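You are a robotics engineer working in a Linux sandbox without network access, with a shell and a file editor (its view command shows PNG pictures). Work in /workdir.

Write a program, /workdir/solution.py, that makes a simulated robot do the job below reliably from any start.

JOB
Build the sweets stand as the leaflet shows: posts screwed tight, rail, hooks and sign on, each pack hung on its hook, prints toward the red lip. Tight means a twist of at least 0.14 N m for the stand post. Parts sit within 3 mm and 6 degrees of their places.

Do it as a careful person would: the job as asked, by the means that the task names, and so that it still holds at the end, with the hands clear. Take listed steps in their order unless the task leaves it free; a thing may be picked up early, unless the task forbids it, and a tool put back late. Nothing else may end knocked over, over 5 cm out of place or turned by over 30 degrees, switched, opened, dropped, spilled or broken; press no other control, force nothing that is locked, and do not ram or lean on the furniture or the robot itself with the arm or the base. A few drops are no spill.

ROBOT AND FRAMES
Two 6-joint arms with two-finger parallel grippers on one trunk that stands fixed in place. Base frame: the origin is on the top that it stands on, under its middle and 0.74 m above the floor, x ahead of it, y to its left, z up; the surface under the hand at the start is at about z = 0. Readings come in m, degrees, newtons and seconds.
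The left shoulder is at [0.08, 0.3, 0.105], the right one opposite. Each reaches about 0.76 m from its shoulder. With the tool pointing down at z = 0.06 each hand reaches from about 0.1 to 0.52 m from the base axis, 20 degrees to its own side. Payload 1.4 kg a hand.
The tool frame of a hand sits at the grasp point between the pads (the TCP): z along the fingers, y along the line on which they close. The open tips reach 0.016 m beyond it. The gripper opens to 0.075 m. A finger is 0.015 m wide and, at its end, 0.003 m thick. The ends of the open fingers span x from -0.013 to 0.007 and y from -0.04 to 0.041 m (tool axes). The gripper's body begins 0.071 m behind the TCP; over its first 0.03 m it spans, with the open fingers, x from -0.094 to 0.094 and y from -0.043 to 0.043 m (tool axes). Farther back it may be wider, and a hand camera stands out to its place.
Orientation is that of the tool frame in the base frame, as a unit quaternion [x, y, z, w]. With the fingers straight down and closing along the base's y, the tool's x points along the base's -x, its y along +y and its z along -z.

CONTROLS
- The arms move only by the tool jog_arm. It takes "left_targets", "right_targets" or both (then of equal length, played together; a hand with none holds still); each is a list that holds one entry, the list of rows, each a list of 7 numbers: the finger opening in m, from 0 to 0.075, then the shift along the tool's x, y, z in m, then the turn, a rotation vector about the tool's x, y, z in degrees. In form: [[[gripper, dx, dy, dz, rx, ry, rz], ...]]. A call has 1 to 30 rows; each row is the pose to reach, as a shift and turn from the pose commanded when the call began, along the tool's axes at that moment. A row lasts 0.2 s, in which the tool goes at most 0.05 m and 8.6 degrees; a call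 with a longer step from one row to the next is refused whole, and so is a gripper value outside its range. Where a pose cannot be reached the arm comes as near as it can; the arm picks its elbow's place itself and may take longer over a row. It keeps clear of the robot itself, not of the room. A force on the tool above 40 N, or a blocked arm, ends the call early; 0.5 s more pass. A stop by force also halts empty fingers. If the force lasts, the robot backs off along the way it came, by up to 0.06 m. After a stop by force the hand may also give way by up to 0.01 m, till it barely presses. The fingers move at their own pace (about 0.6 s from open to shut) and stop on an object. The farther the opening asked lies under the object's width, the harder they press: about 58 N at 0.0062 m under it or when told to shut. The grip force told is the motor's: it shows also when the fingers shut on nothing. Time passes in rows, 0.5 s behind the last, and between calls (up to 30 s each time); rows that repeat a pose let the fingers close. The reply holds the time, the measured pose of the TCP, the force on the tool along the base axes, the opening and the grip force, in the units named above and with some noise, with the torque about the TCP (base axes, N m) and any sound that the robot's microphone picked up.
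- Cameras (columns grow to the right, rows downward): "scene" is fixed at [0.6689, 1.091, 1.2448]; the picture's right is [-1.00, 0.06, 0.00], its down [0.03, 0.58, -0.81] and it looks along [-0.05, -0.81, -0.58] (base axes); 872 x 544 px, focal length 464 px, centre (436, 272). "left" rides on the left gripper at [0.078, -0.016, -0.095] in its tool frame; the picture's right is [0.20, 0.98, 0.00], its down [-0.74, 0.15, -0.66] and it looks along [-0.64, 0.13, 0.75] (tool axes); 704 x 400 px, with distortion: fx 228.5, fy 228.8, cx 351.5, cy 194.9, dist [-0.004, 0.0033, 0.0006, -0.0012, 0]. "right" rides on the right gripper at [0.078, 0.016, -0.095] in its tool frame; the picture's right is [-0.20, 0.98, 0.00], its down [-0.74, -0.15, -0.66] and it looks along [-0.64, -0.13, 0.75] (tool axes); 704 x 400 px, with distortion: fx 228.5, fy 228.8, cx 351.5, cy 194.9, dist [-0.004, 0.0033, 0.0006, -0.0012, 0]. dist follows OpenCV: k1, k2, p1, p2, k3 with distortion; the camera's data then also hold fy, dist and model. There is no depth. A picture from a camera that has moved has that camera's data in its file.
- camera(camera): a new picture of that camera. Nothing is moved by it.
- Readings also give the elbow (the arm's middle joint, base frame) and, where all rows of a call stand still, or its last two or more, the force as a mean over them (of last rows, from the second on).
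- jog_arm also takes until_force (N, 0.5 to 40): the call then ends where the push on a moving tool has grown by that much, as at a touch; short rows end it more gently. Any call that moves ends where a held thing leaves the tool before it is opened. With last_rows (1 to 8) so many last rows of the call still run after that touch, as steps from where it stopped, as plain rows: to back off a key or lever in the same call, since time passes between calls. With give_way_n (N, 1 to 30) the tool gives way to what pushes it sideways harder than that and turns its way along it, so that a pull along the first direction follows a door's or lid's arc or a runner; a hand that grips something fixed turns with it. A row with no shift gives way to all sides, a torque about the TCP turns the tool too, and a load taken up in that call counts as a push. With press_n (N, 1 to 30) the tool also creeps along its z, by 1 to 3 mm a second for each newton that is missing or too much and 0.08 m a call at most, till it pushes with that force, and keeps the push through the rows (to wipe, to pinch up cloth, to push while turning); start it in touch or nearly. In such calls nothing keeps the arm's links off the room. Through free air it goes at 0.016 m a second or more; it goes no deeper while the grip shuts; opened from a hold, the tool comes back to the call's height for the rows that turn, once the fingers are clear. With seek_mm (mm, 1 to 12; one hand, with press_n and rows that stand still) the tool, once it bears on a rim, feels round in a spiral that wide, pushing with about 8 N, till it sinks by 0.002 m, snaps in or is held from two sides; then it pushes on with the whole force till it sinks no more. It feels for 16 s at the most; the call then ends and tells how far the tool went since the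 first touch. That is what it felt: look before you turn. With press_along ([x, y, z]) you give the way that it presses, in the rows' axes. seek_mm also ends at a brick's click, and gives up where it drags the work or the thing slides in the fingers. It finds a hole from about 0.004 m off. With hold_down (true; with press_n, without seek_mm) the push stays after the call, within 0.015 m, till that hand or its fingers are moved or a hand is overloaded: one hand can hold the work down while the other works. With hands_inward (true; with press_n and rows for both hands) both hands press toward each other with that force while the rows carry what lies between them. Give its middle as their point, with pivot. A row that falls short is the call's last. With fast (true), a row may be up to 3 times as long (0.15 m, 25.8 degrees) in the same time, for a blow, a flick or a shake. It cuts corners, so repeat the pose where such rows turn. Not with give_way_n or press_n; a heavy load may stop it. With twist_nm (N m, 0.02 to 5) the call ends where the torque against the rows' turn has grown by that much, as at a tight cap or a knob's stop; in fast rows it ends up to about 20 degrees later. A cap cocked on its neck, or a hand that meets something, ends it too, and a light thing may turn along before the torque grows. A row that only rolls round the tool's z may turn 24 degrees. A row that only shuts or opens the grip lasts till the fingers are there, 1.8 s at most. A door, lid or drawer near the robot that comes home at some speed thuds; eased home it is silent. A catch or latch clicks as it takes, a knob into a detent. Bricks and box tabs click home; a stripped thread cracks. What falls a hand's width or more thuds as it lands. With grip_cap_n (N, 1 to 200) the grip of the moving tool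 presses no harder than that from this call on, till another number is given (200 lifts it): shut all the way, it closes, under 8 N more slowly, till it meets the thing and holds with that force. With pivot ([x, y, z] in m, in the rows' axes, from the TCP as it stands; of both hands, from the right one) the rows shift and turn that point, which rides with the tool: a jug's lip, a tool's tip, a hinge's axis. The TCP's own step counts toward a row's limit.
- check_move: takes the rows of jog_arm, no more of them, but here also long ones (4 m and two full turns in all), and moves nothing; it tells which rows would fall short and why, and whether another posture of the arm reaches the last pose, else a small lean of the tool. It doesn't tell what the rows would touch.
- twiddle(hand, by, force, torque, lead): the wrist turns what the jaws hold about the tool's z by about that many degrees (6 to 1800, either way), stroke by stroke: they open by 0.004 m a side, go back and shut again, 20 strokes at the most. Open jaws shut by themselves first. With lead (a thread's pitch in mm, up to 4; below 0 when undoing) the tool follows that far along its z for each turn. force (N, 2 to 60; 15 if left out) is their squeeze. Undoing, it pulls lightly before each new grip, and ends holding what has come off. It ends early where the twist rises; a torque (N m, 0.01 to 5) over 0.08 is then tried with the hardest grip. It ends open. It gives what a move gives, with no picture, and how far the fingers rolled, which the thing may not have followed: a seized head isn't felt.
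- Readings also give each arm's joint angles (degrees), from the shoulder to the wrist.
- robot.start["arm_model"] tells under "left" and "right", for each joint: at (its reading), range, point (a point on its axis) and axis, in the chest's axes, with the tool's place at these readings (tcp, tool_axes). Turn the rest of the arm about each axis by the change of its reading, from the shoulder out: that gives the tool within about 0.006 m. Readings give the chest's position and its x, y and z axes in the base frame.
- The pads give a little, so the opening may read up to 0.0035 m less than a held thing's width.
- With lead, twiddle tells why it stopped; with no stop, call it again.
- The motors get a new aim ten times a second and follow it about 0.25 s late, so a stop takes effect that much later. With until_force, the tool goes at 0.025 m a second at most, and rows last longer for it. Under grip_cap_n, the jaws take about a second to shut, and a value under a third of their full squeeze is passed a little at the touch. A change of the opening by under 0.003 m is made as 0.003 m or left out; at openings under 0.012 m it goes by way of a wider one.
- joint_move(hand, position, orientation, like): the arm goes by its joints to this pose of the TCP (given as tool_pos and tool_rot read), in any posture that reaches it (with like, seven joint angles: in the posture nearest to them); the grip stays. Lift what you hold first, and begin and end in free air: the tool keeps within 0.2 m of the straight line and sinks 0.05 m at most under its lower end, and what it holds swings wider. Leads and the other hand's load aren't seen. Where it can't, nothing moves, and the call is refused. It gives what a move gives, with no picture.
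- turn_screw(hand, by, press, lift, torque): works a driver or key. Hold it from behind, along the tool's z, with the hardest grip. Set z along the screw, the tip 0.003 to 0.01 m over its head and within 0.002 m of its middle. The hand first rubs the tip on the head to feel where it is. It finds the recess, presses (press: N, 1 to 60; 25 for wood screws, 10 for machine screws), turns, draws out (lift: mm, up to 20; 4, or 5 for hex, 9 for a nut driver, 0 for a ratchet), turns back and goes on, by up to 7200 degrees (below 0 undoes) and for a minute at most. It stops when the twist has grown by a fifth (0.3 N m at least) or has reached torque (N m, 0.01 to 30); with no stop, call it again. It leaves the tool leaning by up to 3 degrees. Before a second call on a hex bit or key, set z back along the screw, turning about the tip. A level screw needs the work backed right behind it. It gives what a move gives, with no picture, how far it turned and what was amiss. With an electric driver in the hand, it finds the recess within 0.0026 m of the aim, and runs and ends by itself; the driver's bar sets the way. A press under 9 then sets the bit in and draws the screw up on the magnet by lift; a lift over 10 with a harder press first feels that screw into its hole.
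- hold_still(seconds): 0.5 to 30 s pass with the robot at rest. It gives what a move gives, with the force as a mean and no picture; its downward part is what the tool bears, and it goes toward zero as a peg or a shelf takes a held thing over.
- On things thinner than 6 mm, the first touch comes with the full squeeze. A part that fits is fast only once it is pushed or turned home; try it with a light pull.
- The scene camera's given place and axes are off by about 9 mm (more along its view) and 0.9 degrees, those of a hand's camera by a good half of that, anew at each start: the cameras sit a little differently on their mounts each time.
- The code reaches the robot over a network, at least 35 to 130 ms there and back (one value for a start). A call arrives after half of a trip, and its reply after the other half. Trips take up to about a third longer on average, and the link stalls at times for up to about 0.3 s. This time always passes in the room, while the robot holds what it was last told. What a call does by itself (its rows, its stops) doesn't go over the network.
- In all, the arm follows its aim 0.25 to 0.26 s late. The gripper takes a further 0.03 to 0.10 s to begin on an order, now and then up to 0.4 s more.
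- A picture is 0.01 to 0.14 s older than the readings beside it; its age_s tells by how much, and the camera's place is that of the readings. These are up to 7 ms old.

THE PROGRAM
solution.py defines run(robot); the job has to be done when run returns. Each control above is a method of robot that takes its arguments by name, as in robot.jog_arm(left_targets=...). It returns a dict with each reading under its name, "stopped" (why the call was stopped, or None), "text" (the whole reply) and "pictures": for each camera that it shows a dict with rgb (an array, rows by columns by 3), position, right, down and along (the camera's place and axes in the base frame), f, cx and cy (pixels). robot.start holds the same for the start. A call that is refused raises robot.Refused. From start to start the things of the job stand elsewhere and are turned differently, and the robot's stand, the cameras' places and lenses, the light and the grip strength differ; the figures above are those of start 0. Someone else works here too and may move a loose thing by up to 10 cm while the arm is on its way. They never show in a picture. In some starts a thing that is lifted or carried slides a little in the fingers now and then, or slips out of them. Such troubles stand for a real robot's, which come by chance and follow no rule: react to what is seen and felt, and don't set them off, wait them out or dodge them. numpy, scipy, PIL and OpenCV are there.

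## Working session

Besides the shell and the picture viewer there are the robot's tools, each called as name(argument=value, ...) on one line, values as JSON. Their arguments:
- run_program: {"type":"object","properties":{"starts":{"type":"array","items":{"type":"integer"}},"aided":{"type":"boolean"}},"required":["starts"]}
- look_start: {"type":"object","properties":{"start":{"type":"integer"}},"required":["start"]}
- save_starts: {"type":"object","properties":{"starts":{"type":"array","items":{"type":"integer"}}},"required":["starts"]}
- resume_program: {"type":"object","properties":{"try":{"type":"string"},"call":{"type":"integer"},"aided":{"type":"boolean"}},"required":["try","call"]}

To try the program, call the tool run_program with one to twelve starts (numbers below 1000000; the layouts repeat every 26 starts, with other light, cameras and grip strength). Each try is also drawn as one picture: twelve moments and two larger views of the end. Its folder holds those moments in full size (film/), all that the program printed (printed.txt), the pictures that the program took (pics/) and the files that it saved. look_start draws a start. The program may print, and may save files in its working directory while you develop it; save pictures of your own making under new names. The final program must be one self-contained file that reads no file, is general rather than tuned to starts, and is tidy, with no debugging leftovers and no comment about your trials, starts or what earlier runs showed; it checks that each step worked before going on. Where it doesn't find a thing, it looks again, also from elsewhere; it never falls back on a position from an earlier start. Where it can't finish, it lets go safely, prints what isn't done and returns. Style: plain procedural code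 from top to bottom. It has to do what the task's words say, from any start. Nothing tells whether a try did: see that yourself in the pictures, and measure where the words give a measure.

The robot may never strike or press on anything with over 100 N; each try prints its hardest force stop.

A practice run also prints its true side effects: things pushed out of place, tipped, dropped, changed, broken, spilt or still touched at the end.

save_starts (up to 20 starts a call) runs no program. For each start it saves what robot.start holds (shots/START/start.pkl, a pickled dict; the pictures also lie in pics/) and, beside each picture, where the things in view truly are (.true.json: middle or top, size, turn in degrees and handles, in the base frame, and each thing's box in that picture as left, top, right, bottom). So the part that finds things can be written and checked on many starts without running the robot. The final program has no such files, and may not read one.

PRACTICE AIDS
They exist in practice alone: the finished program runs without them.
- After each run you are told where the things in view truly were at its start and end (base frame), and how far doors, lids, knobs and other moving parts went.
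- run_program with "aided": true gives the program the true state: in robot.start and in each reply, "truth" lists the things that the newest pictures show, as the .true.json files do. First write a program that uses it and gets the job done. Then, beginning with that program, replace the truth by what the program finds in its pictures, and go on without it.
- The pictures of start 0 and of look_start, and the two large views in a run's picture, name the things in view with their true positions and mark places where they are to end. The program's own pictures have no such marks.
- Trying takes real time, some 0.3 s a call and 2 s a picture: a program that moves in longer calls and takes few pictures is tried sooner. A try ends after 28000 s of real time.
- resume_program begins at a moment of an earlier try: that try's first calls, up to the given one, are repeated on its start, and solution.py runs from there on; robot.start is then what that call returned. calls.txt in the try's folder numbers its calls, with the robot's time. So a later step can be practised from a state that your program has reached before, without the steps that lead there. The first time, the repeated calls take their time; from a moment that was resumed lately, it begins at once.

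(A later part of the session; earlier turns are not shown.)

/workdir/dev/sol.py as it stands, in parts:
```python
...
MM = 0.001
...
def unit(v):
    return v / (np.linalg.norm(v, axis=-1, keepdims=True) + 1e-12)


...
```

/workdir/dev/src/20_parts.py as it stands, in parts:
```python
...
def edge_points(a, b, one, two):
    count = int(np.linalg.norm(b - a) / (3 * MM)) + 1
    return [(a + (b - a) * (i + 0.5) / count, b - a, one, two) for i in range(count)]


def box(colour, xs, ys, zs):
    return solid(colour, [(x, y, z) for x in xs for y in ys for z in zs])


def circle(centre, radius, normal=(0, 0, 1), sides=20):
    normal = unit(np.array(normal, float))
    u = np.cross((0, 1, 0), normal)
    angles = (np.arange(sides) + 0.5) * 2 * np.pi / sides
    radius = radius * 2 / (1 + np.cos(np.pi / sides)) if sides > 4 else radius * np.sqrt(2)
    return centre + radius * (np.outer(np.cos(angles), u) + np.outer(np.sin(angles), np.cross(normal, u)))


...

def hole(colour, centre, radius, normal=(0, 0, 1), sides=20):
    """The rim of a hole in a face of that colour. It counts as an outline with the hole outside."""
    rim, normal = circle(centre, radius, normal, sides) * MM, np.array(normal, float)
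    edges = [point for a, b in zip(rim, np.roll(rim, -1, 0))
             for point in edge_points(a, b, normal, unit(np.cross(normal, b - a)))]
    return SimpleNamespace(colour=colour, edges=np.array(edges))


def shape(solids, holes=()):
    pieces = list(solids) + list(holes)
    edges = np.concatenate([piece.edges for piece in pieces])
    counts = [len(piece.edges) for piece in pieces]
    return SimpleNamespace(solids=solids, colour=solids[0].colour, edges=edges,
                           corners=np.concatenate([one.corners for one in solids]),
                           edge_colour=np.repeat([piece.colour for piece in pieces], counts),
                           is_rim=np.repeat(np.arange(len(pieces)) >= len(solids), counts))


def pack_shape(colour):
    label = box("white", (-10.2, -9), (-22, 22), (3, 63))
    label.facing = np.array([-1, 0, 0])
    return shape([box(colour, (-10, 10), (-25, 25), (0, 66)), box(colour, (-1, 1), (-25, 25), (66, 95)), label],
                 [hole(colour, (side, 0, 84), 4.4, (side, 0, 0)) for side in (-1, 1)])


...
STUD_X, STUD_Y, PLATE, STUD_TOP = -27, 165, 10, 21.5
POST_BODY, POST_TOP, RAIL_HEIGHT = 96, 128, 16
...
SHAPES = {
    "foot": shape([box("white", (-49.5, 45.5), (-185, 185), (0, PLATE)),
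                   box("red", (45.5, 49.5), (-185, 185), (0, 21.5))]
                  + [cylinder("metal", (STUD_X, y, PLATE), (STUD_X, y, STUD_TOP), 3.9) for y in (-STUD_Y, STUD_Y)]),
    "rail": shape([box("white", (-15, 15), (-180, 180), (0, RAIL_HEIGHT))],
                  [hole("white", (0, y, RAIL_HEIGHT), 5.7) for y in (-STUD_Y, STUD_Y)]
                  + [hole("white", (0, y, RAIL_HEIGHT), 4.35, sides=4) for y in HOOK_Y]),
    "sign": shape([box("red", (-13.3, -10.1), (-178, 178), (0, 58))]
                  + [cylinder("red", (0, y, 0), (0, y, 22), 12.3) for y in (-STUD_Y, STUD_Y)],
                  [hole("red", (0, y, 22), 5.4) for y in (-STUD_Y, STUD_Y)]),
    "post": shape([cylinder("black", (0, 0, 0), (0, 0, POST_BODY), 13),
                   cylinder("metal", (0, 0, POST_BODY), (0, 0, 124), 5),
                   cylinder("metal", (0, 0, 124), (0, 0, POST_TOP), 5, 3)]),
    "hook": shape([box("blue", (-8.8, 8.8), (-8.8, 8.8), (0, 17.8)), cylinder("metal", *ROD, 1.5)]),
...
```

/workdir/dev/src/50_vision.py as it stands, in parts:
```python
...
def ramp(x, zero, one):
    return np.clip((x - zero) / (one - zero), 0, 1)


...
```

```bash
cd /workdir/dev; cat src/50_vision.py; cat dv.py t1.py build.py
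```

```text
# ---------------------------------------------------------------- pictures

EDGE_ERROR = spread(0.15, 0.03)
SURPRISE = 40
BENCH = 0.08, 0.55, 0.55


def ramp(x, zero, one):
    return np.clip((x - zero) / (one - zero), 0, 1)


def colour_maps(rgb):
    """For each colour, how well each pixel fits it, from 0 to 1."""
    hsv = cv2.cvtColor(rgb / 255, cv2.COLOR_RGB2HSV)
    hue, tint, light = hsv[..., 0], hsv[..., 1], hsv[..., 2]
    wood = light[(np.abs(hue - 29) < 8) & (np.abs(tint - 0.37) < 0.14)]
    light = light / (np.percentile(wood, 75).clip(0.35, 0.85) if wood.size > 3000 else 0.5)

    def coloured(middle, width, least):
        near = ramp(np.abs((hue - middle + 180) % 360 - 180), width + 4, width - 4)
        return near * ramp(tint, least - 0.08, least + 0.08)

    return {"white": ramp(tint, 0.27, 0.17) * ramp(light, 0.55, 0.75),
            "black": ramp(light, 0.65, 0.45) * ramp(tint * light, 0.2, 0.13),
            "metal": np.ones_like(hue), "red": coloured(358, 17, 0.42), "yellow": coloured(47, 15, 0.56),
            "green": coloured(145, 32, 0.28), "blue": coloured(220, 20, 0.28), "purple": coloured(275, 30, 0.3)}


def make_view(hand, picture):
    rgb = cv2.GaussianBlur(picture["rgb"].astype(np.float32), (0, 0), 0.6)
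    return SimpleNamespace(hand=hand, camera=hand + " camera", rgb=rgb, maps=colour_maps(rgb), size=rgb.shape[1::-1],
                           failed={}, searched=[],  # DEV
                           focal=np.array([picture["f"], picture.get("fy", picture["f"])]),
                           centre=np.array([picture["cx"], picture["cy"]]), dist=picture.get("dist", np.zeros(5)))


def project(view, points):
    """Pixels of points in the camera's frame."""
    x, y = (points[:, :2] / np.maximum(points[:, 2:], 0.005)).T
    k1, k2, p1, p2, k3 = view.dist
    r2 = np.minimum(x * x + y * y, 5)
    radial = 1 + r2 * (k1 + r2 * (k2 + r2 * k3))
    return np.c_[x * radial + 2 * p1 * x * y + p2 * (r2 + 2 * x * x),
                 y * radial + p1 * (r2 + 2 * y * y) + 2 * p2 * x * y] * view.focal + view.centre


def pixel_slopes(view, X, points, normals):
    """How far the points move along these picture directions as their frame X is nudged."""
    seen = apply(X, points)
    flat = normals * view.focal / seen[:, 2:]
    along = np.c_[flat, -(flat * seen[:, :2]).sum(1) / seen[:, 2]] @ X[:3, :3]
    return np.c_[along, np.cross(points, along)]


def hand_solids(T, width, with_camera=True):
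    """The solids of a hand at the pose T, each with its pose."""
    fingers = [(one, T @ frame(np.diag([1, side, 1]), (0, side * width / 2, 0))) for side in (-1, 1) for one in FINGER]
    return fingers + [(one, T) for one in PALM + [CAMERA_BODY] * with_camera]


def screens(view, but):
    """All solids that may hide a part, with their poses seen from the camera."""
    back = inverse(pose(view.camera))
    found = [pair for hand in HANDS for pair in hand_solids(back @ pose(hand), arms[hand].width, hand != view.hand)]
    for name in KIND:
        if name in value and name != but:
            X = back @ pose(name)
            found += [(one, X) for one in SHAPES[KIND[name]].solids]
    return found


def unhidden(solids, points):
    """Which points (camera's frame) no solid hides."""
    free = np.ones(len(points), bool)
    for one, X in solids:
        back = inverse(X)
        free[free] = ~crossed(one, back[:3, 3], apply(back, points[free]))
    return free


def outline(view, model, X, others, spacing=3):
    """The edge points of a part at X that show in the picture, with their outward directions there."""
    points, tangents, one, two = model.edges.transpose(1, 0, 2)
    eye = unit(inverse(X)[:3, 3] - points)
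    a, b = (eye * one).sum(1), (eye * two).sum(1)
    border = np.where(model.is_rim, a > 0.2, (a > 0) != (b > 0))
    crease = ~model.is_rim & (np.minimum(a, b) > 0.15) & ((one * two).sum(1) < 0.5)
    seen = apply(X, points)
    pixels = project(view, seen)
    keep = np.flatnonzero((border | crease) & (seen[:, 2] > 0.03)
                          & (pixels > 4).all(1) & (pixels < np.subtract(view.size, 5)).all(1))
    keep = keep[np.unique(pixels[keep] // spacing @ (1, 1000), return_index=True)[1]]
    keep = keep[unhidden([(one, X) for one in model.solids] + others, seen[keep])]
    along = unit(project(view, apply(X, points[keep] + 0.1 * MM * unit(tangents[keep]))) - pixels[keep])
    normals = np.c_[-along[:, 1], along[:, 0]]
    outward = np.where(model.is_rim[:, None], two, one + two)[keep]
    outward = project(view, apply(X, points[keep] + 0.1 * MM * outward)) - pixels[keep]
    normals *= np.sign((normals * outward).sum(1, keepdims=True) + 1e-9)
    within = 1.03 * (seen[keep] - np.c_[2.5 * normals / view.focal, np.zeros(len(keep))] * seen[keep, 2:])
    clear = np.ones(len(keep), bool)
    for printed in model.solids:
        if inverse(X)[:3, 3] @ printed.facing > printed.corners[0] @ printed.facing:
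            clear &= unhidden([(printed, X)], within) | (model.edge_colour[keep] == printed.colour)
    keep = keep[clear]
    _, edge, counts = np.unique(np.c_[tangents, one, two][keep].round(3), axis=0, return_inverse=True, return_counts=True)
    return SimpleNamespace(points=points[keep], pixels=pixels[keep], normals=normals[clear],
                           weights=1 / (1 + counts[edge.ravel()] / 10),
                           border=border[keep], colours=model.edge_colour[keep])


def profiles(image, pixels, normals, steps):
    """The image along the normal of each point, averaged over three pixels along its edge."""
    total = 0
    for side in (-1, 0, 1):
        at = (pixels + side * normals[:, ::-1] * (1, -1))[:, None] + steps[:, None] * normals[:, None]
        total = total + cv2.remap(image, at.astype(np.float32), None, cv2.INTER_CUBIC, borderMode=cv2.BORDER_REPLICATE)
    return total / 3


def edge_scores(view, line, reach):
    """Along each point's normal: the steps in pixels, and how good an edge in the part's colour lies there."""
    steps = np.arange(-2 * int(reach + 4), 2 * int(reach + 4) + 1) / 2
    rgb = profiles(view.rgb, line.pixels, line.normals, steps)
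    slope = np.linalg.norm(np.roll(rgb, -1, 1) - np.roll(rgb, 1, 1), axis=2)
    fit = np.ones_like(slope)
    for colour in set(line.colours):
        chosen = line.colours == colour
        fit[chosen] = profiles(view.maps[colour], line.pixels[chosen], line.normals[chosen], steps).clip(0, 1)
    within = np.maximum(np.roll(fit, 3, 1), np.roll(fit, 6, 1))
    beyond = np.minimum(np.roll(fit, -3, 1), np.roll(fit, -6, 1))
    colours = np.where(line.border[:, None], within * (1 - 0.5 * beyond), 0.7 * np.maximum(within, beyond))
    before, after = np.roll(slope, 1, 1), np.roll(slope, -1, 1)
    peaks = (slope >= before) & (slope > after) & (slope > 2.5) & (np.abs(steps) <= reach)
    finer = (0.25 * (before - after) / np.minimum(before - 2 * slope + after, -1e-6)).clip(-0.5, 0.5)
    return steps + finer, peaks * colours * slope / (slope + 8)


def best_nudge(view, line, J, doubt, reach):
    """Tries many small motions of an outline at once, ever closer round the best, for the one with most edges."""
    scores = edge_scores(view, line, reach)[1] * line.weights[:, None]
    columns, rows = np.arange(scores.shape[1]), np.arange(len(scores))[:, None]
    prior, random = np.linalg.inv(doubt), np.random.default_rng(0)
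    mean, cloud = np.zeros(6), np.linalg.inv(prior / 2 + J.T @ J / len(J) / (0.35 * reach) ** 2)
    for _ in range(9):
        blur = max(0.8, 0.4 * np.sqrt(((J @ cloud) * J).sum(1).mean()))
        blurred = scores.copy()
        for by in range(1, int(5 * blur)):
            wider = np.maximum(scores[:, (columns - by).clip(0)], scores[:, (columns + by).clip(max=columns[-1])])
            blurred = np.maximum(blurred, wider * np.exp(-0.5 * (by / 2 / blur) ** 2))
        tries = mean + random.standard_normal((800, 6)) @ np.linalg.cholesky(cloud).T
        at = np.rint(2 * J @ tries.T + columns[-1] / 2).astype(int).clip(0, columns[-1])
        total = blurred[rows, at].sum(0) - 0.1 * ((tries @ prior) * tries).sum(1)
        best = tries[np.argsort(-total)[:30]]
        mean, cloud = best.mean(0), np.cov(best.T) + 0.1 * cloud
        if blur == 0.8:
            break
    return mean


def fit_edges(view, trace, expected, doubt, start=None, limit=24):
    """Fits a pose (camera's frame) to the picture's edges. trace(X) gives the outline at the pose X."""
    X, prior = (expected if start is None else start), np.linalg.inv(doubt)
    for stage in range(4):
        line = trace(X)
        if line.border.sum() < 10:
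            return None
        J = pixel_slopes(view, X, line.points, line.normals)
        if stage < 2:
            reach = min(limit, 2 + 4 * np.sqrt(((J @ doubt) * J).sum(1).max()))
            X, limit = X @ nudge(best_nudge(view, line, J, doubt, reach)), max(4, reach / 3)
            continue
        steps, scores = edge_scores(view, line, 2.5)
        best = np.arange(len(steps)), (scores * np.exp(-0.5 * (steps / 1.2) ** 2)).argmax(1)
        targets, quality = line.pixels + steps[best][:, None] * line.normals, scores[best]
        for _ in range(3):
            miss = ((targets - project(view, apply(X, line.points))) * line.normals).sum(1)
            J = pixel_slopes(view, X, line.points, line.normals)
            weight = line.weights * quality / (1 + (miss / 0.6) ** 2) / 0.6 ** 2
            H, pull = J.T @ (J * weight[:, None]), J.T @ (weight * miss)
            last, X = X, X @ nudge(np.linalg.solve(H + prior, pull + prior @ as_nudge(inverse(X) @ expected)))
    noise = np.linalg.inv(H + np.diag(spread(200, 60) ** -2))
    measured, noise = last @ nudge(noise @ pull), noise + np.diag(EDGE_ERROR ** 2)
    off = as_nudge(inverse(expected) @ measured)
    good = (quality > 0.1) & (np.abs(miss) < 1.3)
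    return SimpleNamespace(pose=X, measured=measured, noise=noise, line=line, good=good, size=line.border.sum(),
                           support=support(J[line.border], good[line.border]),
                           surprise=off @ np.linalg.solve(doubt + noise, off))


def support(J, good):
    """The share of an outline that the picture bears out, along the direction in which it is least."""
    ways = unit(J[:, :3])
    return eigvalsh(ways[good].T @ ways[good] + 4 * good.mean() * np.eye(3), ways.T @ ways + 4 * np.eye(3))[0]


def fit_part(view, name, start=None):
    expected, J = relative(name, view.camera)
    model, others = SHAPES[KIND[name]], screens(view, name)
    return fit_edges(view, lambda X: outline(view, model, X, others), expected, J @ cov @ J.T, start)


def calibrate_mount(view):
    """The open fingers show how the camera sits on its hand."""
    shares = np.linspace(0.1, 0.9, 9)[:, None, None]
    ends = np.concatenate([(FINGER_EDGES + (0, arms[view.hand].width / 2, 0)) * (1, side, 1) for side in (-1, 1)])
    points = (ends[:, 0] + shares * (ends[:, 1] - ends[:, 0])).reshape(-1, 3)
    tangents = np.tile(ends[:, 1] - ends[:, 0], (len(shares), 1))

    def trace(X):
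        pixels = project(view, apply(X, points))
        along = unit(project(view, apply(X, points + 0.01 * tangents)) - pixels)
        return SimpleNamespace(points=points, pixels=pixels, normals=along[:, ::-1] * (1, -1),
                               weights=np.full(len(points), 0.5), border=np.ones(len(points), bool),
                               colours=np.full(len(points), "metal"))

    expected, J = relative(view.hand, view.camera)
    fit = fit_edges(view, trace, expected, J @ cov @ J.T, limit=40)
    if fit.support > 0.7:
        insist(view.hand, view.camera, fit.measured, fit.noise)
    return fit


def paint(view, solids, canvas, corner=(0, 0), ink=1):
    for one, X in solids:
        seen = apply(X, one.corners)
        if seen[:, 2].min() > 0.005:
            hull = cv2.convexHull(((project(view, seen) - corner) * 16).astype(np.int32))
            cv2.fillConvexPoly(canvas, hull, ink, shift=4)
    return canvas


def overlap(view, model, X, blob, open_to_view):
    """How well the part's silhouette at X, in its colours, covers a blob of the picture: 0 to 1."""
    seen = apply(X, model.corners)
    pixels = project(view, seen)
    (x0, y0), (x1, y1) = (bound.clip(0, view.size).astype(int) for bound in (pixels.min(0), pixels.max(0) + 1))
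    if x1 <= x0 or y1 <= y0 or seen[:, 2].min() < 0.01:
        return 0
    window, eye = np.s_[y0:y1, x0:x1], inverse(X)[:3, 3]
    agrees = np.full((y1 - y0, x1 - x0), np.nan, np.float32)
    for one in model.solids:
        if one.colour != "metal" and (eye - one.corners[0]) @ one.facing >= 0:
            drawn = paint(view, [(one, X)], np.zeros(agrees.shape, np.uint8), (x0, y0)) > 0
            np.copyto(agrees, view.maps[one.colour][window], where=drawn)
    drawn = (agrees >= 0) & open_to_view[window]
    return agrees[drawn].sum() / (drawn.sum() + blob.area - (blob.mask[window] & drawn).sum())


def climb(score, X, step):
    """Shifts and turns a pose on the level as long as its score grows."""
    best = score(X)
    for scale in (1, 0.5, 0.25, 0.125):
        for _ in range(8):
            around = shift(*X[:3, 3])
            moves = [around @ nudge(np.eye(6)[axis] * size * scale * side) @ inverse(around) @ X
                     for axis, size in ((0, step), (1, step), (5, 12 * DEG)) for side in (-1, 1)]
            scores = [score(move) for move in moves]
            if max(scores) <= best:
                break
            best, X = max(scores), moves[np.argmax(scores)]
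    return best, X


def guesses(view, name, confirmed):
    """Poses in the room at which the part would look like some blob of the picture, the best first."""
    model, camera = SHAPES[KIND[name]], pose(view.camera)
    back, blank = inverse(camera), np.zeros(view.size[::-1], np.uint8)
    hands = [pair for hand in HANDS for pair in hand_solids(back @ pose(hand), arms[hand].width, hand != view.hand)]
    parts = [(one, back @ pose(other)) for other in confirmed for one in SHAPES[KIND[other]].solids]
    covered = cv2.dilate(paint(view, hands + parts, blank), np.ones((5, 5))) > 0
    mask = cv2.morphologyEx(((view.maps[model.colour] > 0.5) & ~covered).astype(np.uint8), cv2.MORPH_OPEN, np.ones((2, 2)))
    count, labels, stats, centres = cv2.connectedComponentsWithStats(mask)
    main = model.solids[0].corners
    length = np.ptp(main, axis=0).max()
    found = []
    for label in np.flatnonzero(stats[1:, 4] > 40) + 1:
        ray = camera[:3, :3] @ np.r_[(centres[label] - view.centre) / view.focal, 1]
        blob = SimpleNamespace(mask=labels == label, area=stats[label, 4])
        for rest, sigma in RESTS[KIND[name]]:
            middle = apply(rest, main.mean(0))
            depth = (middle[2] - camera[2, 3]) / min(ray[2], -1e-6)
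            x, y, _ = camera[:3, 3] + depth * ray
            extent = stats[label, 2:4].max() * depth / view.focal[0]
            if not (BENCH[0] < x < BENCH[1] and abs(y) < BENCH[2] and 0.3 < extent / length < 3.5):
                continue

            def score(X):
                return overlap(view, model, back @ X, blob, ~covered)

            seeds = [shift(x, y) @ turn(z=yaw) @ shift(-middle[0], -middle[1]) @ rest for yaw in range(0, 360, 15)]
            seed = max(seeds, key=score)
            if score(seed) > 0.15:
                found.append((*climb(score, seed, min(length / 3, 0.016)), apply(inverse(rest), middle), sigma))
    return sorted((guess for guess in found if guess[0] > 0.5), key=lambda guess: -guess[0])[:3]


def set_down(name, X, sigma):
    """Starts a part afresh at X, with a spread that is given along the room's axes."""
    assume(name, X, np.zeros(6))
    A = adjoint(frame(X[:3, :3].T))
    cov[SLOT[name], SLOT[name]] = A @ np.diag(sigma ** 2) @ A.T


def search(view, name, confirmed):
    """Looks all over the picture for a loose part. Where it is found, it is taken to be there from now on."""
    saved, best = (dict(value), dict(parent), cov.copy()), None
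    for likeness, X, middle, sigma in guesses(view, name, confirmed):
        around = shift(*apply(X, middle))
        for yaw in {"hook": (0, 90, 180, 270), "post": (0,)}.get(KIND[name], (0, 180)):
            turned = around @ turn(z=yaw) @ inverse(around) @ X
            set_down(name, turned, sigma)
            fit = fit_part(view, name)
            if fit and fit.size >= 25:
                fit.merit = fit.support + fit.good[fit.line.border].mean() + likeness
                if best is None or fit.merit > best[0].merit:
                    best = fit, turned, sigma
    value.clear()
    value.update(saved[0])
    parent.update(saved[1])
    cov[:] = saved[2]
    if best is None or best[0].support < 0.7:
        return None
    fit, X, sigma = best
    if name in value:
        again = fit_part(view, name, fit.pose)
        if again and again.support > fit.support - 0.1 and again.surprise < SURPRISE:
            return again
    set_down(name, X, sigma)
    return fit


def study(view, loose):
    """Takes in all that a picture shows. Loose parts that are not where they were are searched for."""
    view.fits, view.missed = {}, []
    for name in KIND:
        fit = fit_part(view, name) if name in value else None
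        if fit and fit.support > 0.55 and fit.surprise < SURPRISE:
            insist(name, view.camera, fit.measured, fit.noise)
            view.fits[name] = fit
        elif name not in value or fit:
            view.missed.append(name)
            view.failed[name] = fit  # DEV
    for name in list(view.missed):
        fit = search(view, name, view.fits) if name in loose else None
        if fit:
            insist(name, view.camera, fit.measured, fit.noise)
            view.fits[name] = fit
            view.missed.remove(name)
            view.searched.append(name)  # DEV
from sol import *
import sol
np.set_printoptions(precision=2,suppress=True,linewidth=200)
TRUE={'foot':(.225,-.034,.008,0),'rail':(.325,-.034,.008,-1),'sign':(.4,-.034,.008,1),'post 1':(.17,.211,.008,0),'post 2':(.17,-.279,.008,0),
'hook 1':(.25,.211,.026,0),'hook 2':(.25,.266,.026,0),'hook 3':(.335,.211,.026,0),'hook 4':(.335,.266,.026,0),
'red pack':(.27,-.279,.008,4),'yellow pack':(.27,-.369,.008,2),'purple pack':(.355,-.279,.008,-5),'green pack':(.355,-.369,.008,-3)}
TRUE={k:shift(*v[:3])@turn(z=v[3]) for k,v in TRUE.items()}
def reset(st):
    value.clear();parent.clear();cov[:]=0;set_up_arms(st)
def overlay(rgb,fits,s=2):
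    im=cv2.resize(np.clip(rgb,0,255).astype(np.uint8)[:,:,::-1],None,fx=s,fy=s,interpolation=cv2.INTER_CUBIC)
    for f in fits:
        if f is None: continue
        for p,g,b in zip(f.line.pixels,f.good,f.line.border): cv2.circle(im,tuple(np.round(((p+.5)*s-.5)*16).astype(int)),int(10+3*s),((0,255,0) if b else (255,255,0)) if g else ((255,0,255) if b else (0,128,255)),-1,cv2.LINE_AA,4)
    return np.ascontiguousarray(im[::-1,::-1])
from dv import *
import sys,time
res={}
show=int(sys.argv[1])
for s in (1,2,4,5,6,7,8,9) if len(sys.argv)<3 else (show,):
    st,V=pickle.load(open(f'../runs/015_start{s}/views.pkl','rb'));reset(st)
    ims=[];t=time.time();out=[]
    for h in HANDS: print('%.2f'%calibrate_mount(make_view(h,st['pictures'][h])).support,end=' ')
    for k in (2,1,3,4,5,6,0,9,8,10,11,12,13,7):
        h,r,p=V[k];take_readings(r);view=make_view(h,p)
        ff=calibrate_mount(view)
        study(view,KIND)
        if s==show: print(k,'%.2f'%ff.support,*['%s%s%s:%.2f/%d'%('*'*(n in view.searched),n[:2],n[-1],f.support,f.surprise) for n,f in view.fits.items()],'|',*['%s%s:%.2f/%d'%(n[:2],n[-1],f.support,f.surprise) for n,f in view.failed.items() if f])
        ims.append(overlay(view.rgb,[ff]+list({**view.failed,**view.fits}.values()),1));out.append((h,p,pose(view.camera),{n:pose(n) for n in list(KIND)+list(HANDS) if n in value},r,view.fits))
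    res[s]=out
    E=[]
    G=TRUE['foot']@inverse(pose('foot'))
    for n in KIND:
        if n not in value: E.append(n+' MISSING');continue
        e=min((as_nudge(inverse(TRUE[m])@G@pose(n)) for m in KIND if KIND[m]==KIND[n]),key=lambda e:np.linalg.norm(e[:3]))
        E.append('%.1f/%.0f'%(np.linalg.norm(e[:3])/MM,0 if 'post' in n else e[5]/DEG))
    print(s,'%.1fs'%(time.time()-t),as_nudge(G)*[1e3,1e3,1e3,57,57,57],*E)
    if s==show: cv2.imwrite('../v/a.png',np.vstack([np.hstack([ims[i],ims[i+7]]) for i in(0,1,3,5)]))
if len(res)>1: pickle.dump(res,open('t1.pkl','wb'))
#!/usr/bin/env python
"""build.py [extra.py] : dev build (extra replaces the run file); build.py final : strip DEV lines"""
import sys,glob,re,os
os.chdir(os.path.dirname(os.path.abspath(__file__)))
arg=sys.argv[1:] 
files=sorted(glob.glob('src/*.py'))
final=arg==['final']
src='\n\n\n'.join(open(f).read().strip('\n') for f in files)+'\n'
if final:
    src=re.sub(r'\n*# DEV\{.*?# DEV\}','',src,flags=re.S)
    src=''.join(l for l in src.splitlines(True) if '# DEV' not in l)
else:
    open('sol.py','w').write(src)
    for a in arg: src+='\n\n'+open(a).read()
open('../solution.py','w').write(src)
compile(src,'solution.py','exec')
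print(len(src.splitlines()),'lines')
```

```bash
cd /workdir/dev; ./build.py; python t1.py 4 x; cat t6.py
```

```text
784 lines
0.91 0.88 2 0.95 *fot:0.95/1 *ral:0.98/10 *sin:1.00/1 *yek:0.70/0 *grk:0.93/6 *rek:0.94/2 *po1:0.95/4 *ho1:1.00/2 *ho2:1.00/2 *ho3:1.00/6 *ho4:0.95/2 |
1 0.89 fot:0.84/5 ral:0.92/2 sin:1.00/5 po1:0.83/9 ho1:0.97/2 ho2:1.00/3 ho3:1.00/4 ho4:1.00/3 | yek:0.20/2
3 0.95 fot:0.95/6 ral:0.97/4 sin:0.83/2 rek:0.70/3 *puk:0.90/2 | grk:0.31/0
4 0.92 fot:0.59/5 ral:1.00/4 sin:0.93/5 puk:0.96/0 po1:0.71/11 ho2:0.93/0 |
5 0.90 ral:0.65/2 sin:0.80/1 puk:0.92/0 grk:0.61/0 rek:0.68/4 po1:0.74/8 ho2:0.96/1 ho4:0.88/1 *po2:1.00/0 | fot:0.29/0
6 0.93 fot:0.73/9 ral:0.72/1 sin:0.90/1 po1:0.86/1 ho1:0.95/3 ho2:0.94/4 ho3:1.00/2 ho4:0.95/2 |
0 0.87 sin:0.97/5 ho3:1.00/0 ho4:0.97/1 | yek:0.06/4
9 0.90 fot:0.98/1 ral:0.97/9 sin:1.00/1 puk:1.00/4 grk:0.93/2 rek:0.93/2 po1:1.00/3 po2:1.00/3 ho1:1.00/4 ho2:1.00/6 ho3:1.00/2 ho4:1.00/3 |
8 0.90 fot:1.00/11 ral:1.00/2 sin:1.00/1 puk:1.00/6 grk:0.60/1 rek:0.92/5 po2:0.96/5 |
10 0.92 fot:0.94/6 ral:0.92/2 sin:0.91/0 ho1:1.00/2 ho2:0.95/2 ho3:1.00/1 ho4:1.00/1 | yek:0.20/3
11 0.91 fot:0.96/1 ral:1.00/1 sin:0.98/6 po1:0.97/1 po2:0.66/4 ho4:1.00/1 |
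12 0.93 ral:0.96/3 sin:0.94/0 puk:0.89/5 po1:1.00/4 ho1:1.00/1 ho2:1.00/1 ho3:0.90/0 ho4:1.00/1 *fot:0.92/1 | fot:0.48/4 yek:0.17/4
13 0.96 fot:0.71/3 grk:0.73/15 *ral:0.95/4 *sin:0.84/1 *puk:0.86/0 *rek:0.97/1 *po2:0.92/3 | ral:0.50/3 sin:0.50/3 puk:0.52/2 rek:0.36/14 po2:0.93/40
7 0.89 sin:0.57/2 puk:0.89/1 grk:0.63/11 |
4 6.5s [-1.38 -1.56 -0.    0.02 -0.   -1.13] 0.0/0 5.2/-180 4.1/0 3.8/1 899.4/-88 3.7/1 4.5/-179 0.7/0 4.7/0 1.2/-0 1.3/1 1.8/-0 1.8/0
from dv import *
import sys,time
res=pickle.load(open('t1.pkl','rb'))
ims=[]
for s,i in((1,2),(2,5),(2,3),(5,12)):
    views=res[s]
    st,V=pickle.load(open(f'../runs/015_start{s}/views.pkl','rb'));reset(st)
    for h in HANDS: calibrate_mount(make_view(h,st['pictures'][h]))
    for n,X in TRUE.items(): assume(n,X,spread((.3,.3,.05),(.01,.01,.3 if n!='foot' else .01)))
    h,p,C,P,r,fits=views[i]
    take_readings(r);view=make_view(h,p);
    C0=TRUE['foot']@inverse(P['foot'])@C
    for it in range(3):
        assume(view.camera,C0,spread(4,1));F=[]
        for n in KIND:
            f=fit_part(view,n);F.append(f)
            if f and f.support>.45: insist(n,view.camera,f.measured,f.noise)
        C0=value[view.camera]
    ims.append(overlay(view.rgb,F,3)[400:1200,500:1500])
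cv2.imwrite('../v/a.png',np.vstack([np.hstack(ims[:2]),np.hstack(ims[2:])]))
```

View /workdir/v/a.png

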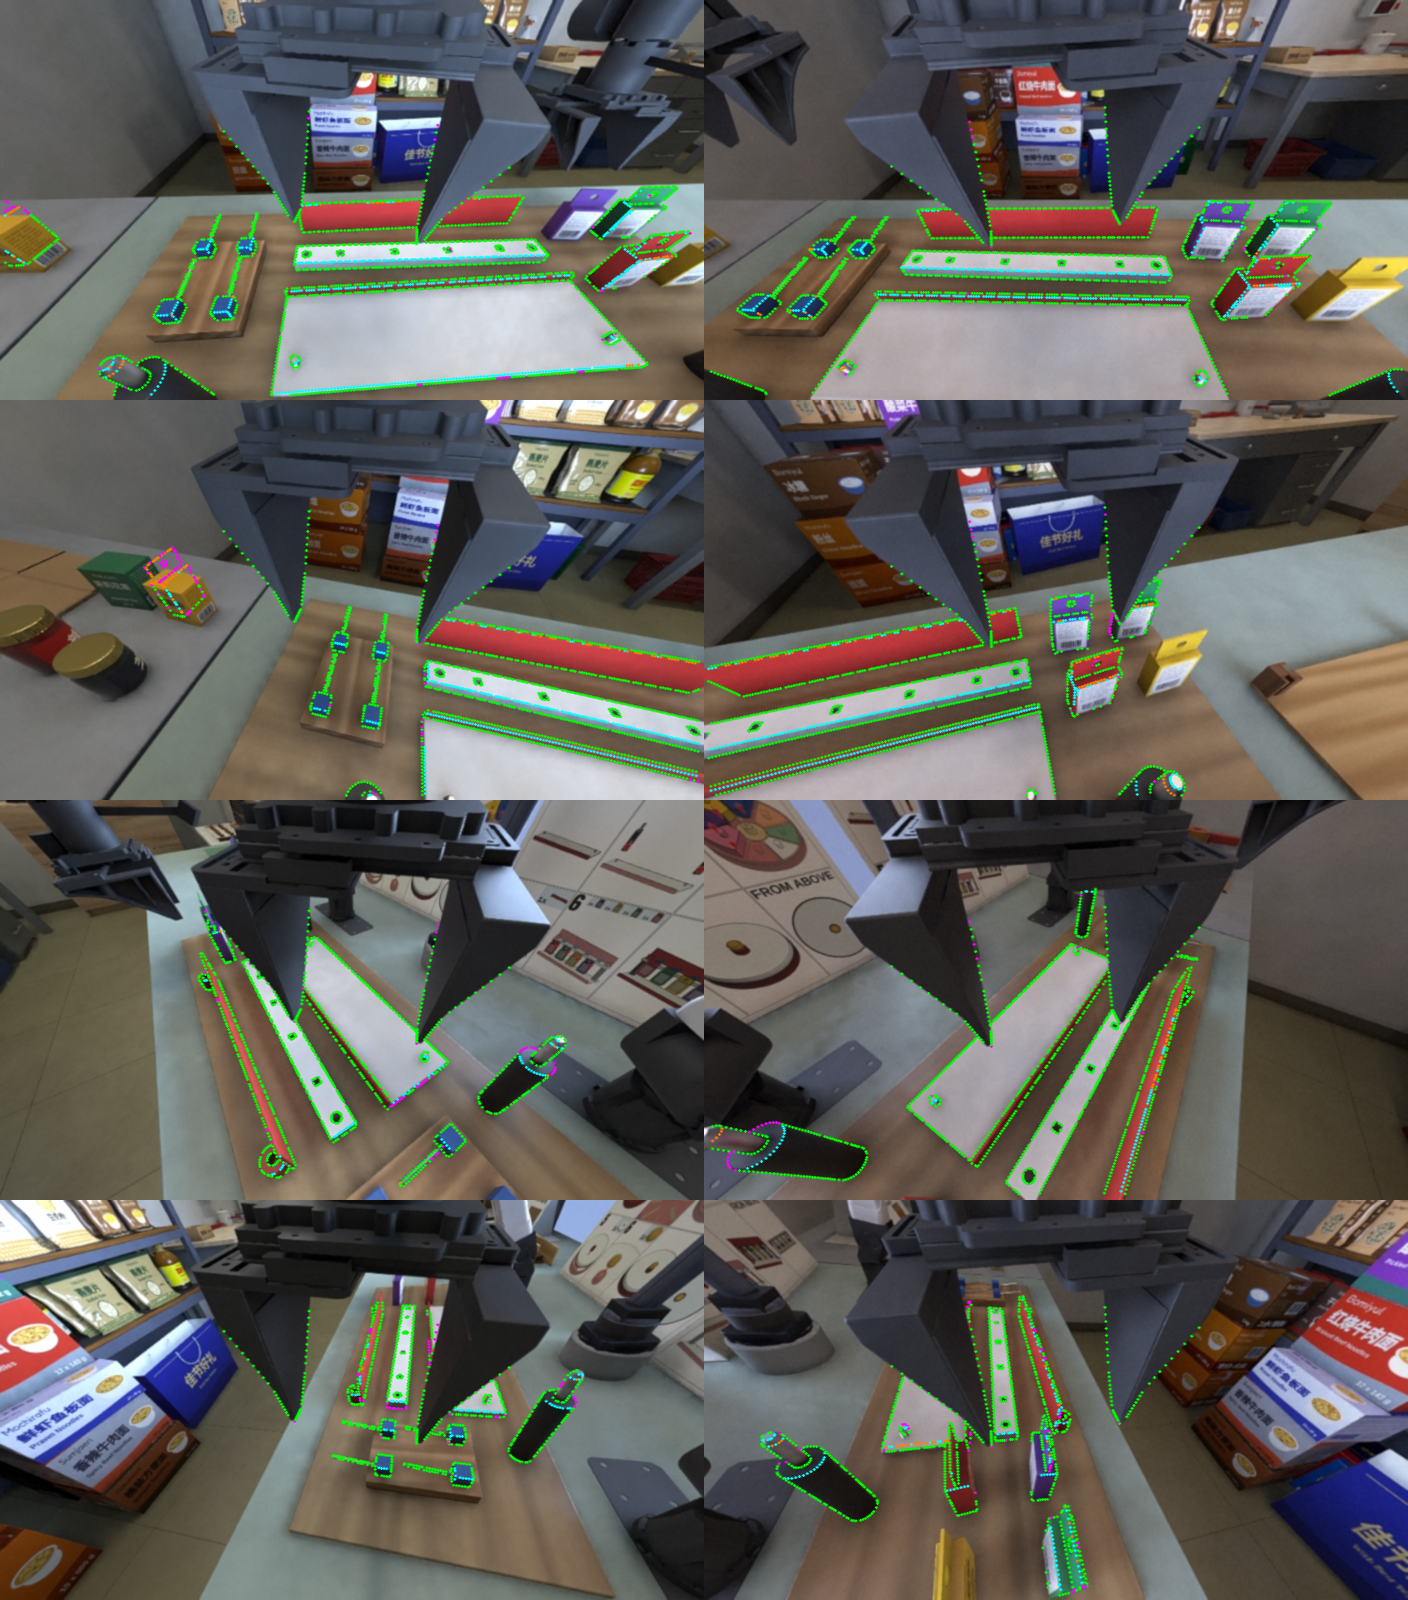

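```bash
cd /workdir/dev; python - <<'E'
import re
p='src/20_parts.py';s=open(p).read()
s=s.replace('''def hole(colour, centre, radius, normal=(0, 0, 1), sides=20):
    """The rim of a hole in a face of that colour. It counts as an outline with the hole outside."""
    rim, normal = circle(centre, radius, normal, sides) * MM, np.array(normal, float)
    edges = [point for a, b in zip(rim, np.roll(rim, -1, 0))
             for point in edge_points(a, b, normal, unit(np.cross(normal, b - a)))]
    return SimpleNamespace(colour=colour, edges=np.array(edges))


def shape(solids, holes=()):
    pieces = list(solids) + list(holes)
    edges = np.concatenate([piece.edges for piece in pieces])
    counts = [len(piece.edges) for piece in pieces]
    return SimpleNamespace(solids=solids, colour=solids[0].colour, edges=edges,
                           corners=np.concatenate([one.corners for one in solids]),
                           edge_colour=np.repeat([piece.colour for piece in pieces], counts),
                           is_rim=np.repeat(np.arange(len(pieces)) >= len(solids), counts))


def pack_shape(colour):
    label = box("white", (-10.2, -9), (-22, 22), (3, 63))
    label.facing = np.array([-1, 0, 0])
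    return shape([box(colour, (-10, 10), (-25, 25), (0, 66)), box(colour, (-1, 1), (-25, 25), (66, 95)), label],
                 [hole(colour, (side, 0, 84), 4.4, (side, 0, 0)) for side in (-1, 1)])
''','''def rim(colour, corners, normal):
    """The border of a face of that colour, which lies to the right on the way from corner to corner."""
    corners, normal = np.array(corners, float) * MM, np.array(normal, float)
    edges = [point for a, b in zip(corners, np.roll(corners, -1, 0))
             for point in edge_points(a, b, normal, unit(np.cross(normal, b - a)))]
    return SimpleNamespace(colour=colour, edges=np.array(edges))


def hole(colour, centre, radius, normal=(0, 0, 1), sides=20):
    return rim(colour, circle(centre, radius, normal, sides), normal)


def top_face(xs, ys, z):
    return rim("white", [(xs[0], ys[0], z), (xs[0], ys[1], z), (xs[1], ys[1], z), (xs[1], ys[0], z)], (0, 0, 1))


def shape(solids, rims=()):
    """White solids show no clear edges where they lie in the shade, so only their rims count."""
    drawn = [one for one in solids if one.colour != "white"]
    pieces = drawn + list(rims)
    counts = [len(piece.edges) for piece in pieces]
    return SimpleNamespace(solids=solids, colour=solids[0].colour,
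                           edges=np.concatenate([piece.edges for piece in pieces]),
                           corners=np.concatenate([one.corners for one in solids]),
                           edge_colour=np.repeat([piece.colour for piece in pieces], counts),
                           is_rim=np.repeat(np.arange(len(pieces)) >= len(drawn), counts))


def pack_shape(colour):
    label = box("white", (-10.1, -9), (-22, 22), (3, 63))
    label.facing = np.array([-1, 0, 0])
    return shape([box(colour, (-10, 10), (-25, 25), (0, 66)), box(colour, (-1, 1), (-25, 25), (66, 95)), label],
                 [rim("white", [(-10.1, -22, 3), (-10.1, 22, 3), (-10.1, 22, 63), (-10.1, -22, 63)], (-1, 0, 0))]
                 + [hole(colour, (side, 0, 84), 4.4, (side, 0, 0)) for side in (-1, 1)])
''')
s=s.replace('''for y in (-STUD_Y, STUD_Y)]),
    "rail": shape([box("white", (-15, 15), (-180, 180), (0, RAIL_HEIGHT))],
                  [hole(''','''for y in (-STUD_Y, STUD_Y)],
                  [top_face((-49.5, 45.5), (-185, 185), PLATE)]),
    "rail": shape([box("white", (-15, 15), (-180, 180), (0, RAIL_HEIGHT))],
                  [top_face((-15, 15), (-180, 180), RAIL_HEIGHT)]
                  + [hole(''')
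open(p,'w').write(s)
p='src/50_vision.py';s=open(p).read()
s=s.replace('''"metal": np.ones_like(hue), "red"''','''"any": np.ones_like(hue), "metal": 0.2 + 0.8 * ramp(tint * light, 0.3, 0.17),
            "red"''').replace('np.full(len(points), "metal")','np.full(len(points), "any")')
s=s.replace("BENCH = 0.08, 0.55, 0.55","BENCH = 0.08, 0.55, 0.49")
open(p,'w').write(s)
E
./build.py; python - <<'E'
import sys; sys.path.insert(0,'/workdir/dev')
from dv import *
for k in ('rail','red pack'):
    m=SHAPES[k]; e=m.edges[m.is_rim]
    print(k); print(e[[0,len(e)//4,len(e)//2]][:,[0,2,3]]*[[1000],[1],[1]])
E
python t1.py 4
```

```text
798 lines
rail
[[[ -15.   -178.51   16.  ]
  [   0.      0.      1.  ]
  [  -1.      0.      0.  ]]

 [[ -15.     83.31   16.  ]
  [   0.      0.      1.  ]
  [  -1.      0.      0.  ]]

 [[  15.     47.6    16.  ]
  [   0.      0.      1.  ]
  [   1.      0.     -0.  ]]]
red pack
[[[-10.1  -20.53   3.  ]
  [ -1.     0.     0.  ]
  [  0.     0.    -1.  ]]

 [[-10.1   22.    41.57]
  [ -1.     0.     0.  ]
  [  0.     1.    -0.  ]]

 [[-10.1  -22.    47.29]
  [ -1.     0.     0.  ]
  [ -0.    -1.    -0.  ]]]
0.93 0.93 1 4.9s [-1.91  5.24  0.02  0.01 -0.04 -2.02] 0.0/0 0.9/180 1.5/-0 1.4/0 1.2/-0 1.6/0 0.9/0 0.3/0 0.7/0 1.2/-0 1.6/-0 1.7/-1 1.7/0
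0.97 0.95 2 5.4s [10.56 14.81  0.07  0.03 -0.04 -0.91] 0.0/0 0.9/180 1.4/-0 1.3/1 1.3/0 1.7/1 1.0/0 0.8/0 464.3/0 1.4/0 1.6/1 1.9/1 1.7/0
0.91 0.88 2 0.95 *fot:0.96/0 *ral:1.00/2 *sin:1.00/0 *grk:0.91/5 *rek:0.95/3 *po1:1.00/3 *ho1:1.00/4 *ho2:1.00/6 *ho3:1.00/8 *ho4:0.95/2 |
1 0.91 fot:0.97/8 ral:1.00/0 sin:1.00/0 po1:1.00/2 ho1:1.00/5 ho2:0.97/2 ho3:1.00/4 ho4:1.00/3 |
3 0.95 fot:0.93/5 ral:0.83/3 sin:0.87/2 rek:0.70/3 *puk:0.89/2 | grk:0.31/0
4 0.91 fot:0.97/2 ral:1.00/2 sin:0.93/5 puk:0.97/0 po1:0.70/14 ho1:0.94/2 | grk:0.50/1
5 0.90 fot:0.88/0 ral:0.94/0 sin:0.80/1 puk:0.92/0 grk:0.64/0 rek:0.68/3 po1:0.69/8 ho1:0.96/1 ho4:0.89/2 *po2:1.00/1 |
6 0.91 fot:0.70/8 ral:1.00/1 sin:0.93/1 po1:0.82/4 ho1:0.94/3 ho2:0.95/4 ho3:1.00/1 ho4:0.95/2 |
0 0.87 sin:0.94/6 ho3:1.00/0 ho4:1.00/2 |
9 0.90 fot:0.98/0 ral:1.00/10 sin:1.00/1 puk:1.00/4 grk:0.97/1 rek:0.93/1 po1:1.00/0 po2:1.00/3 ho1:1.00/7 ho2:1.00/5 ho3:1.00/3 ho4:1.00/3 *yek:0.96/2 |
8 0.90 fot:0.97/12 ral:1.00/3 sin:1.00/1 puk:1.00/5 yek:1.00/4 grk:0.64/1 rek:0.96/2 po2:0.87/6 |
10 0.90 fot:0.94/5 ral:0.86/0 sin:0.91/0 ho1:1.00/2 ho2:1.00/1 ho3:0.95/1 ho4:1.00/1 |
11 0.91 fot:0.95/1 ral:1.00/1 sin:0.98/6 po1:0.97/2 po2:0.66/5 ho4:1.00/1 |
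12 0.91 fot:0.91/4 ral:0.91/1 sin:0.94/0 puk:0.91/6 po1:1.00/3 ho1:1.00/1 ho2:1.00/1 ho3:0.90/0 ho4:1.00/1 |
13 0.96 fot:0.86/8 ral:1.00/1 sin:0.89/2 puk:0.87/1 yek:1.00/1 grk:0.95/1 rek:0.92/2 po2:0.79/3 |
7 0.89 sin:0.60/1 puk:1.00/4 grk:0.67/1 |
4 5.0s [-2.22  9.42  0.21  0.01 -0.01 -0.4 ] 0.0/0 0.9/-0 1.4/-0 1.1/1 1.2/-0 1.4/1 1.0/0 0.9/0 0.5/0 1.3/0 1.7/-0 2.0/-0 1.8/0
0.89 0.95 5 5.2s [-0.97  5.46  0.17  0.   -0.01  0.4 ] 0.0/0 0.8/180 1.3/-0 1.1/0 898.9/-91 green pack MISSING 0.9/-180 0.6/0 0.5/0 1.2/0 1.4/-0 1.5/-0 1.6/-179
0.92 0.96 6 5.2s [-19.02  -0.91   0.1   -0.    -0.02  -0.58] 0.0/0 0.8/-0 1.3/-0 1.0/0 1.0/-0 1.4/0 0.7/-179 0.6/0 0.6/0 1.8/-0 1.3/0 1.5/0 1.6/0
0.92 0.90 7 5.4s [5.35 6.87 0.24 0.02 0.   0.23] 0.0/0 0.9/-0 1.2/-0 1.1/0 896.8/-86 1.6/0 1.0/0 0.8/0 0.6/0 1.5/0 1.8/-0 1.7/0 1.7/-0
0.91 0.96 8 4.9s [-0.24  2.41  0.05 -0.01 -0.03 -0.71] 0.0/0 0.9/-0 1.3/-0 0.9/0 1.3/0 1.2/0 0.9/0 0.7/0 0.5/0 1.6/-0 1.2/0 1.9/-0 1.7/0
0.95 0.97 9 5.2s [ 0.22 -6.64  0.1   0.   -0.01  0.69] 0.0/0 0.8/180 1.2/-0 1.0/0 1.1/1 1.5/0 0.8/0 0.5/0 0.6/0 1.5/0 1.2/0 1.5/0 1.8/-0
```

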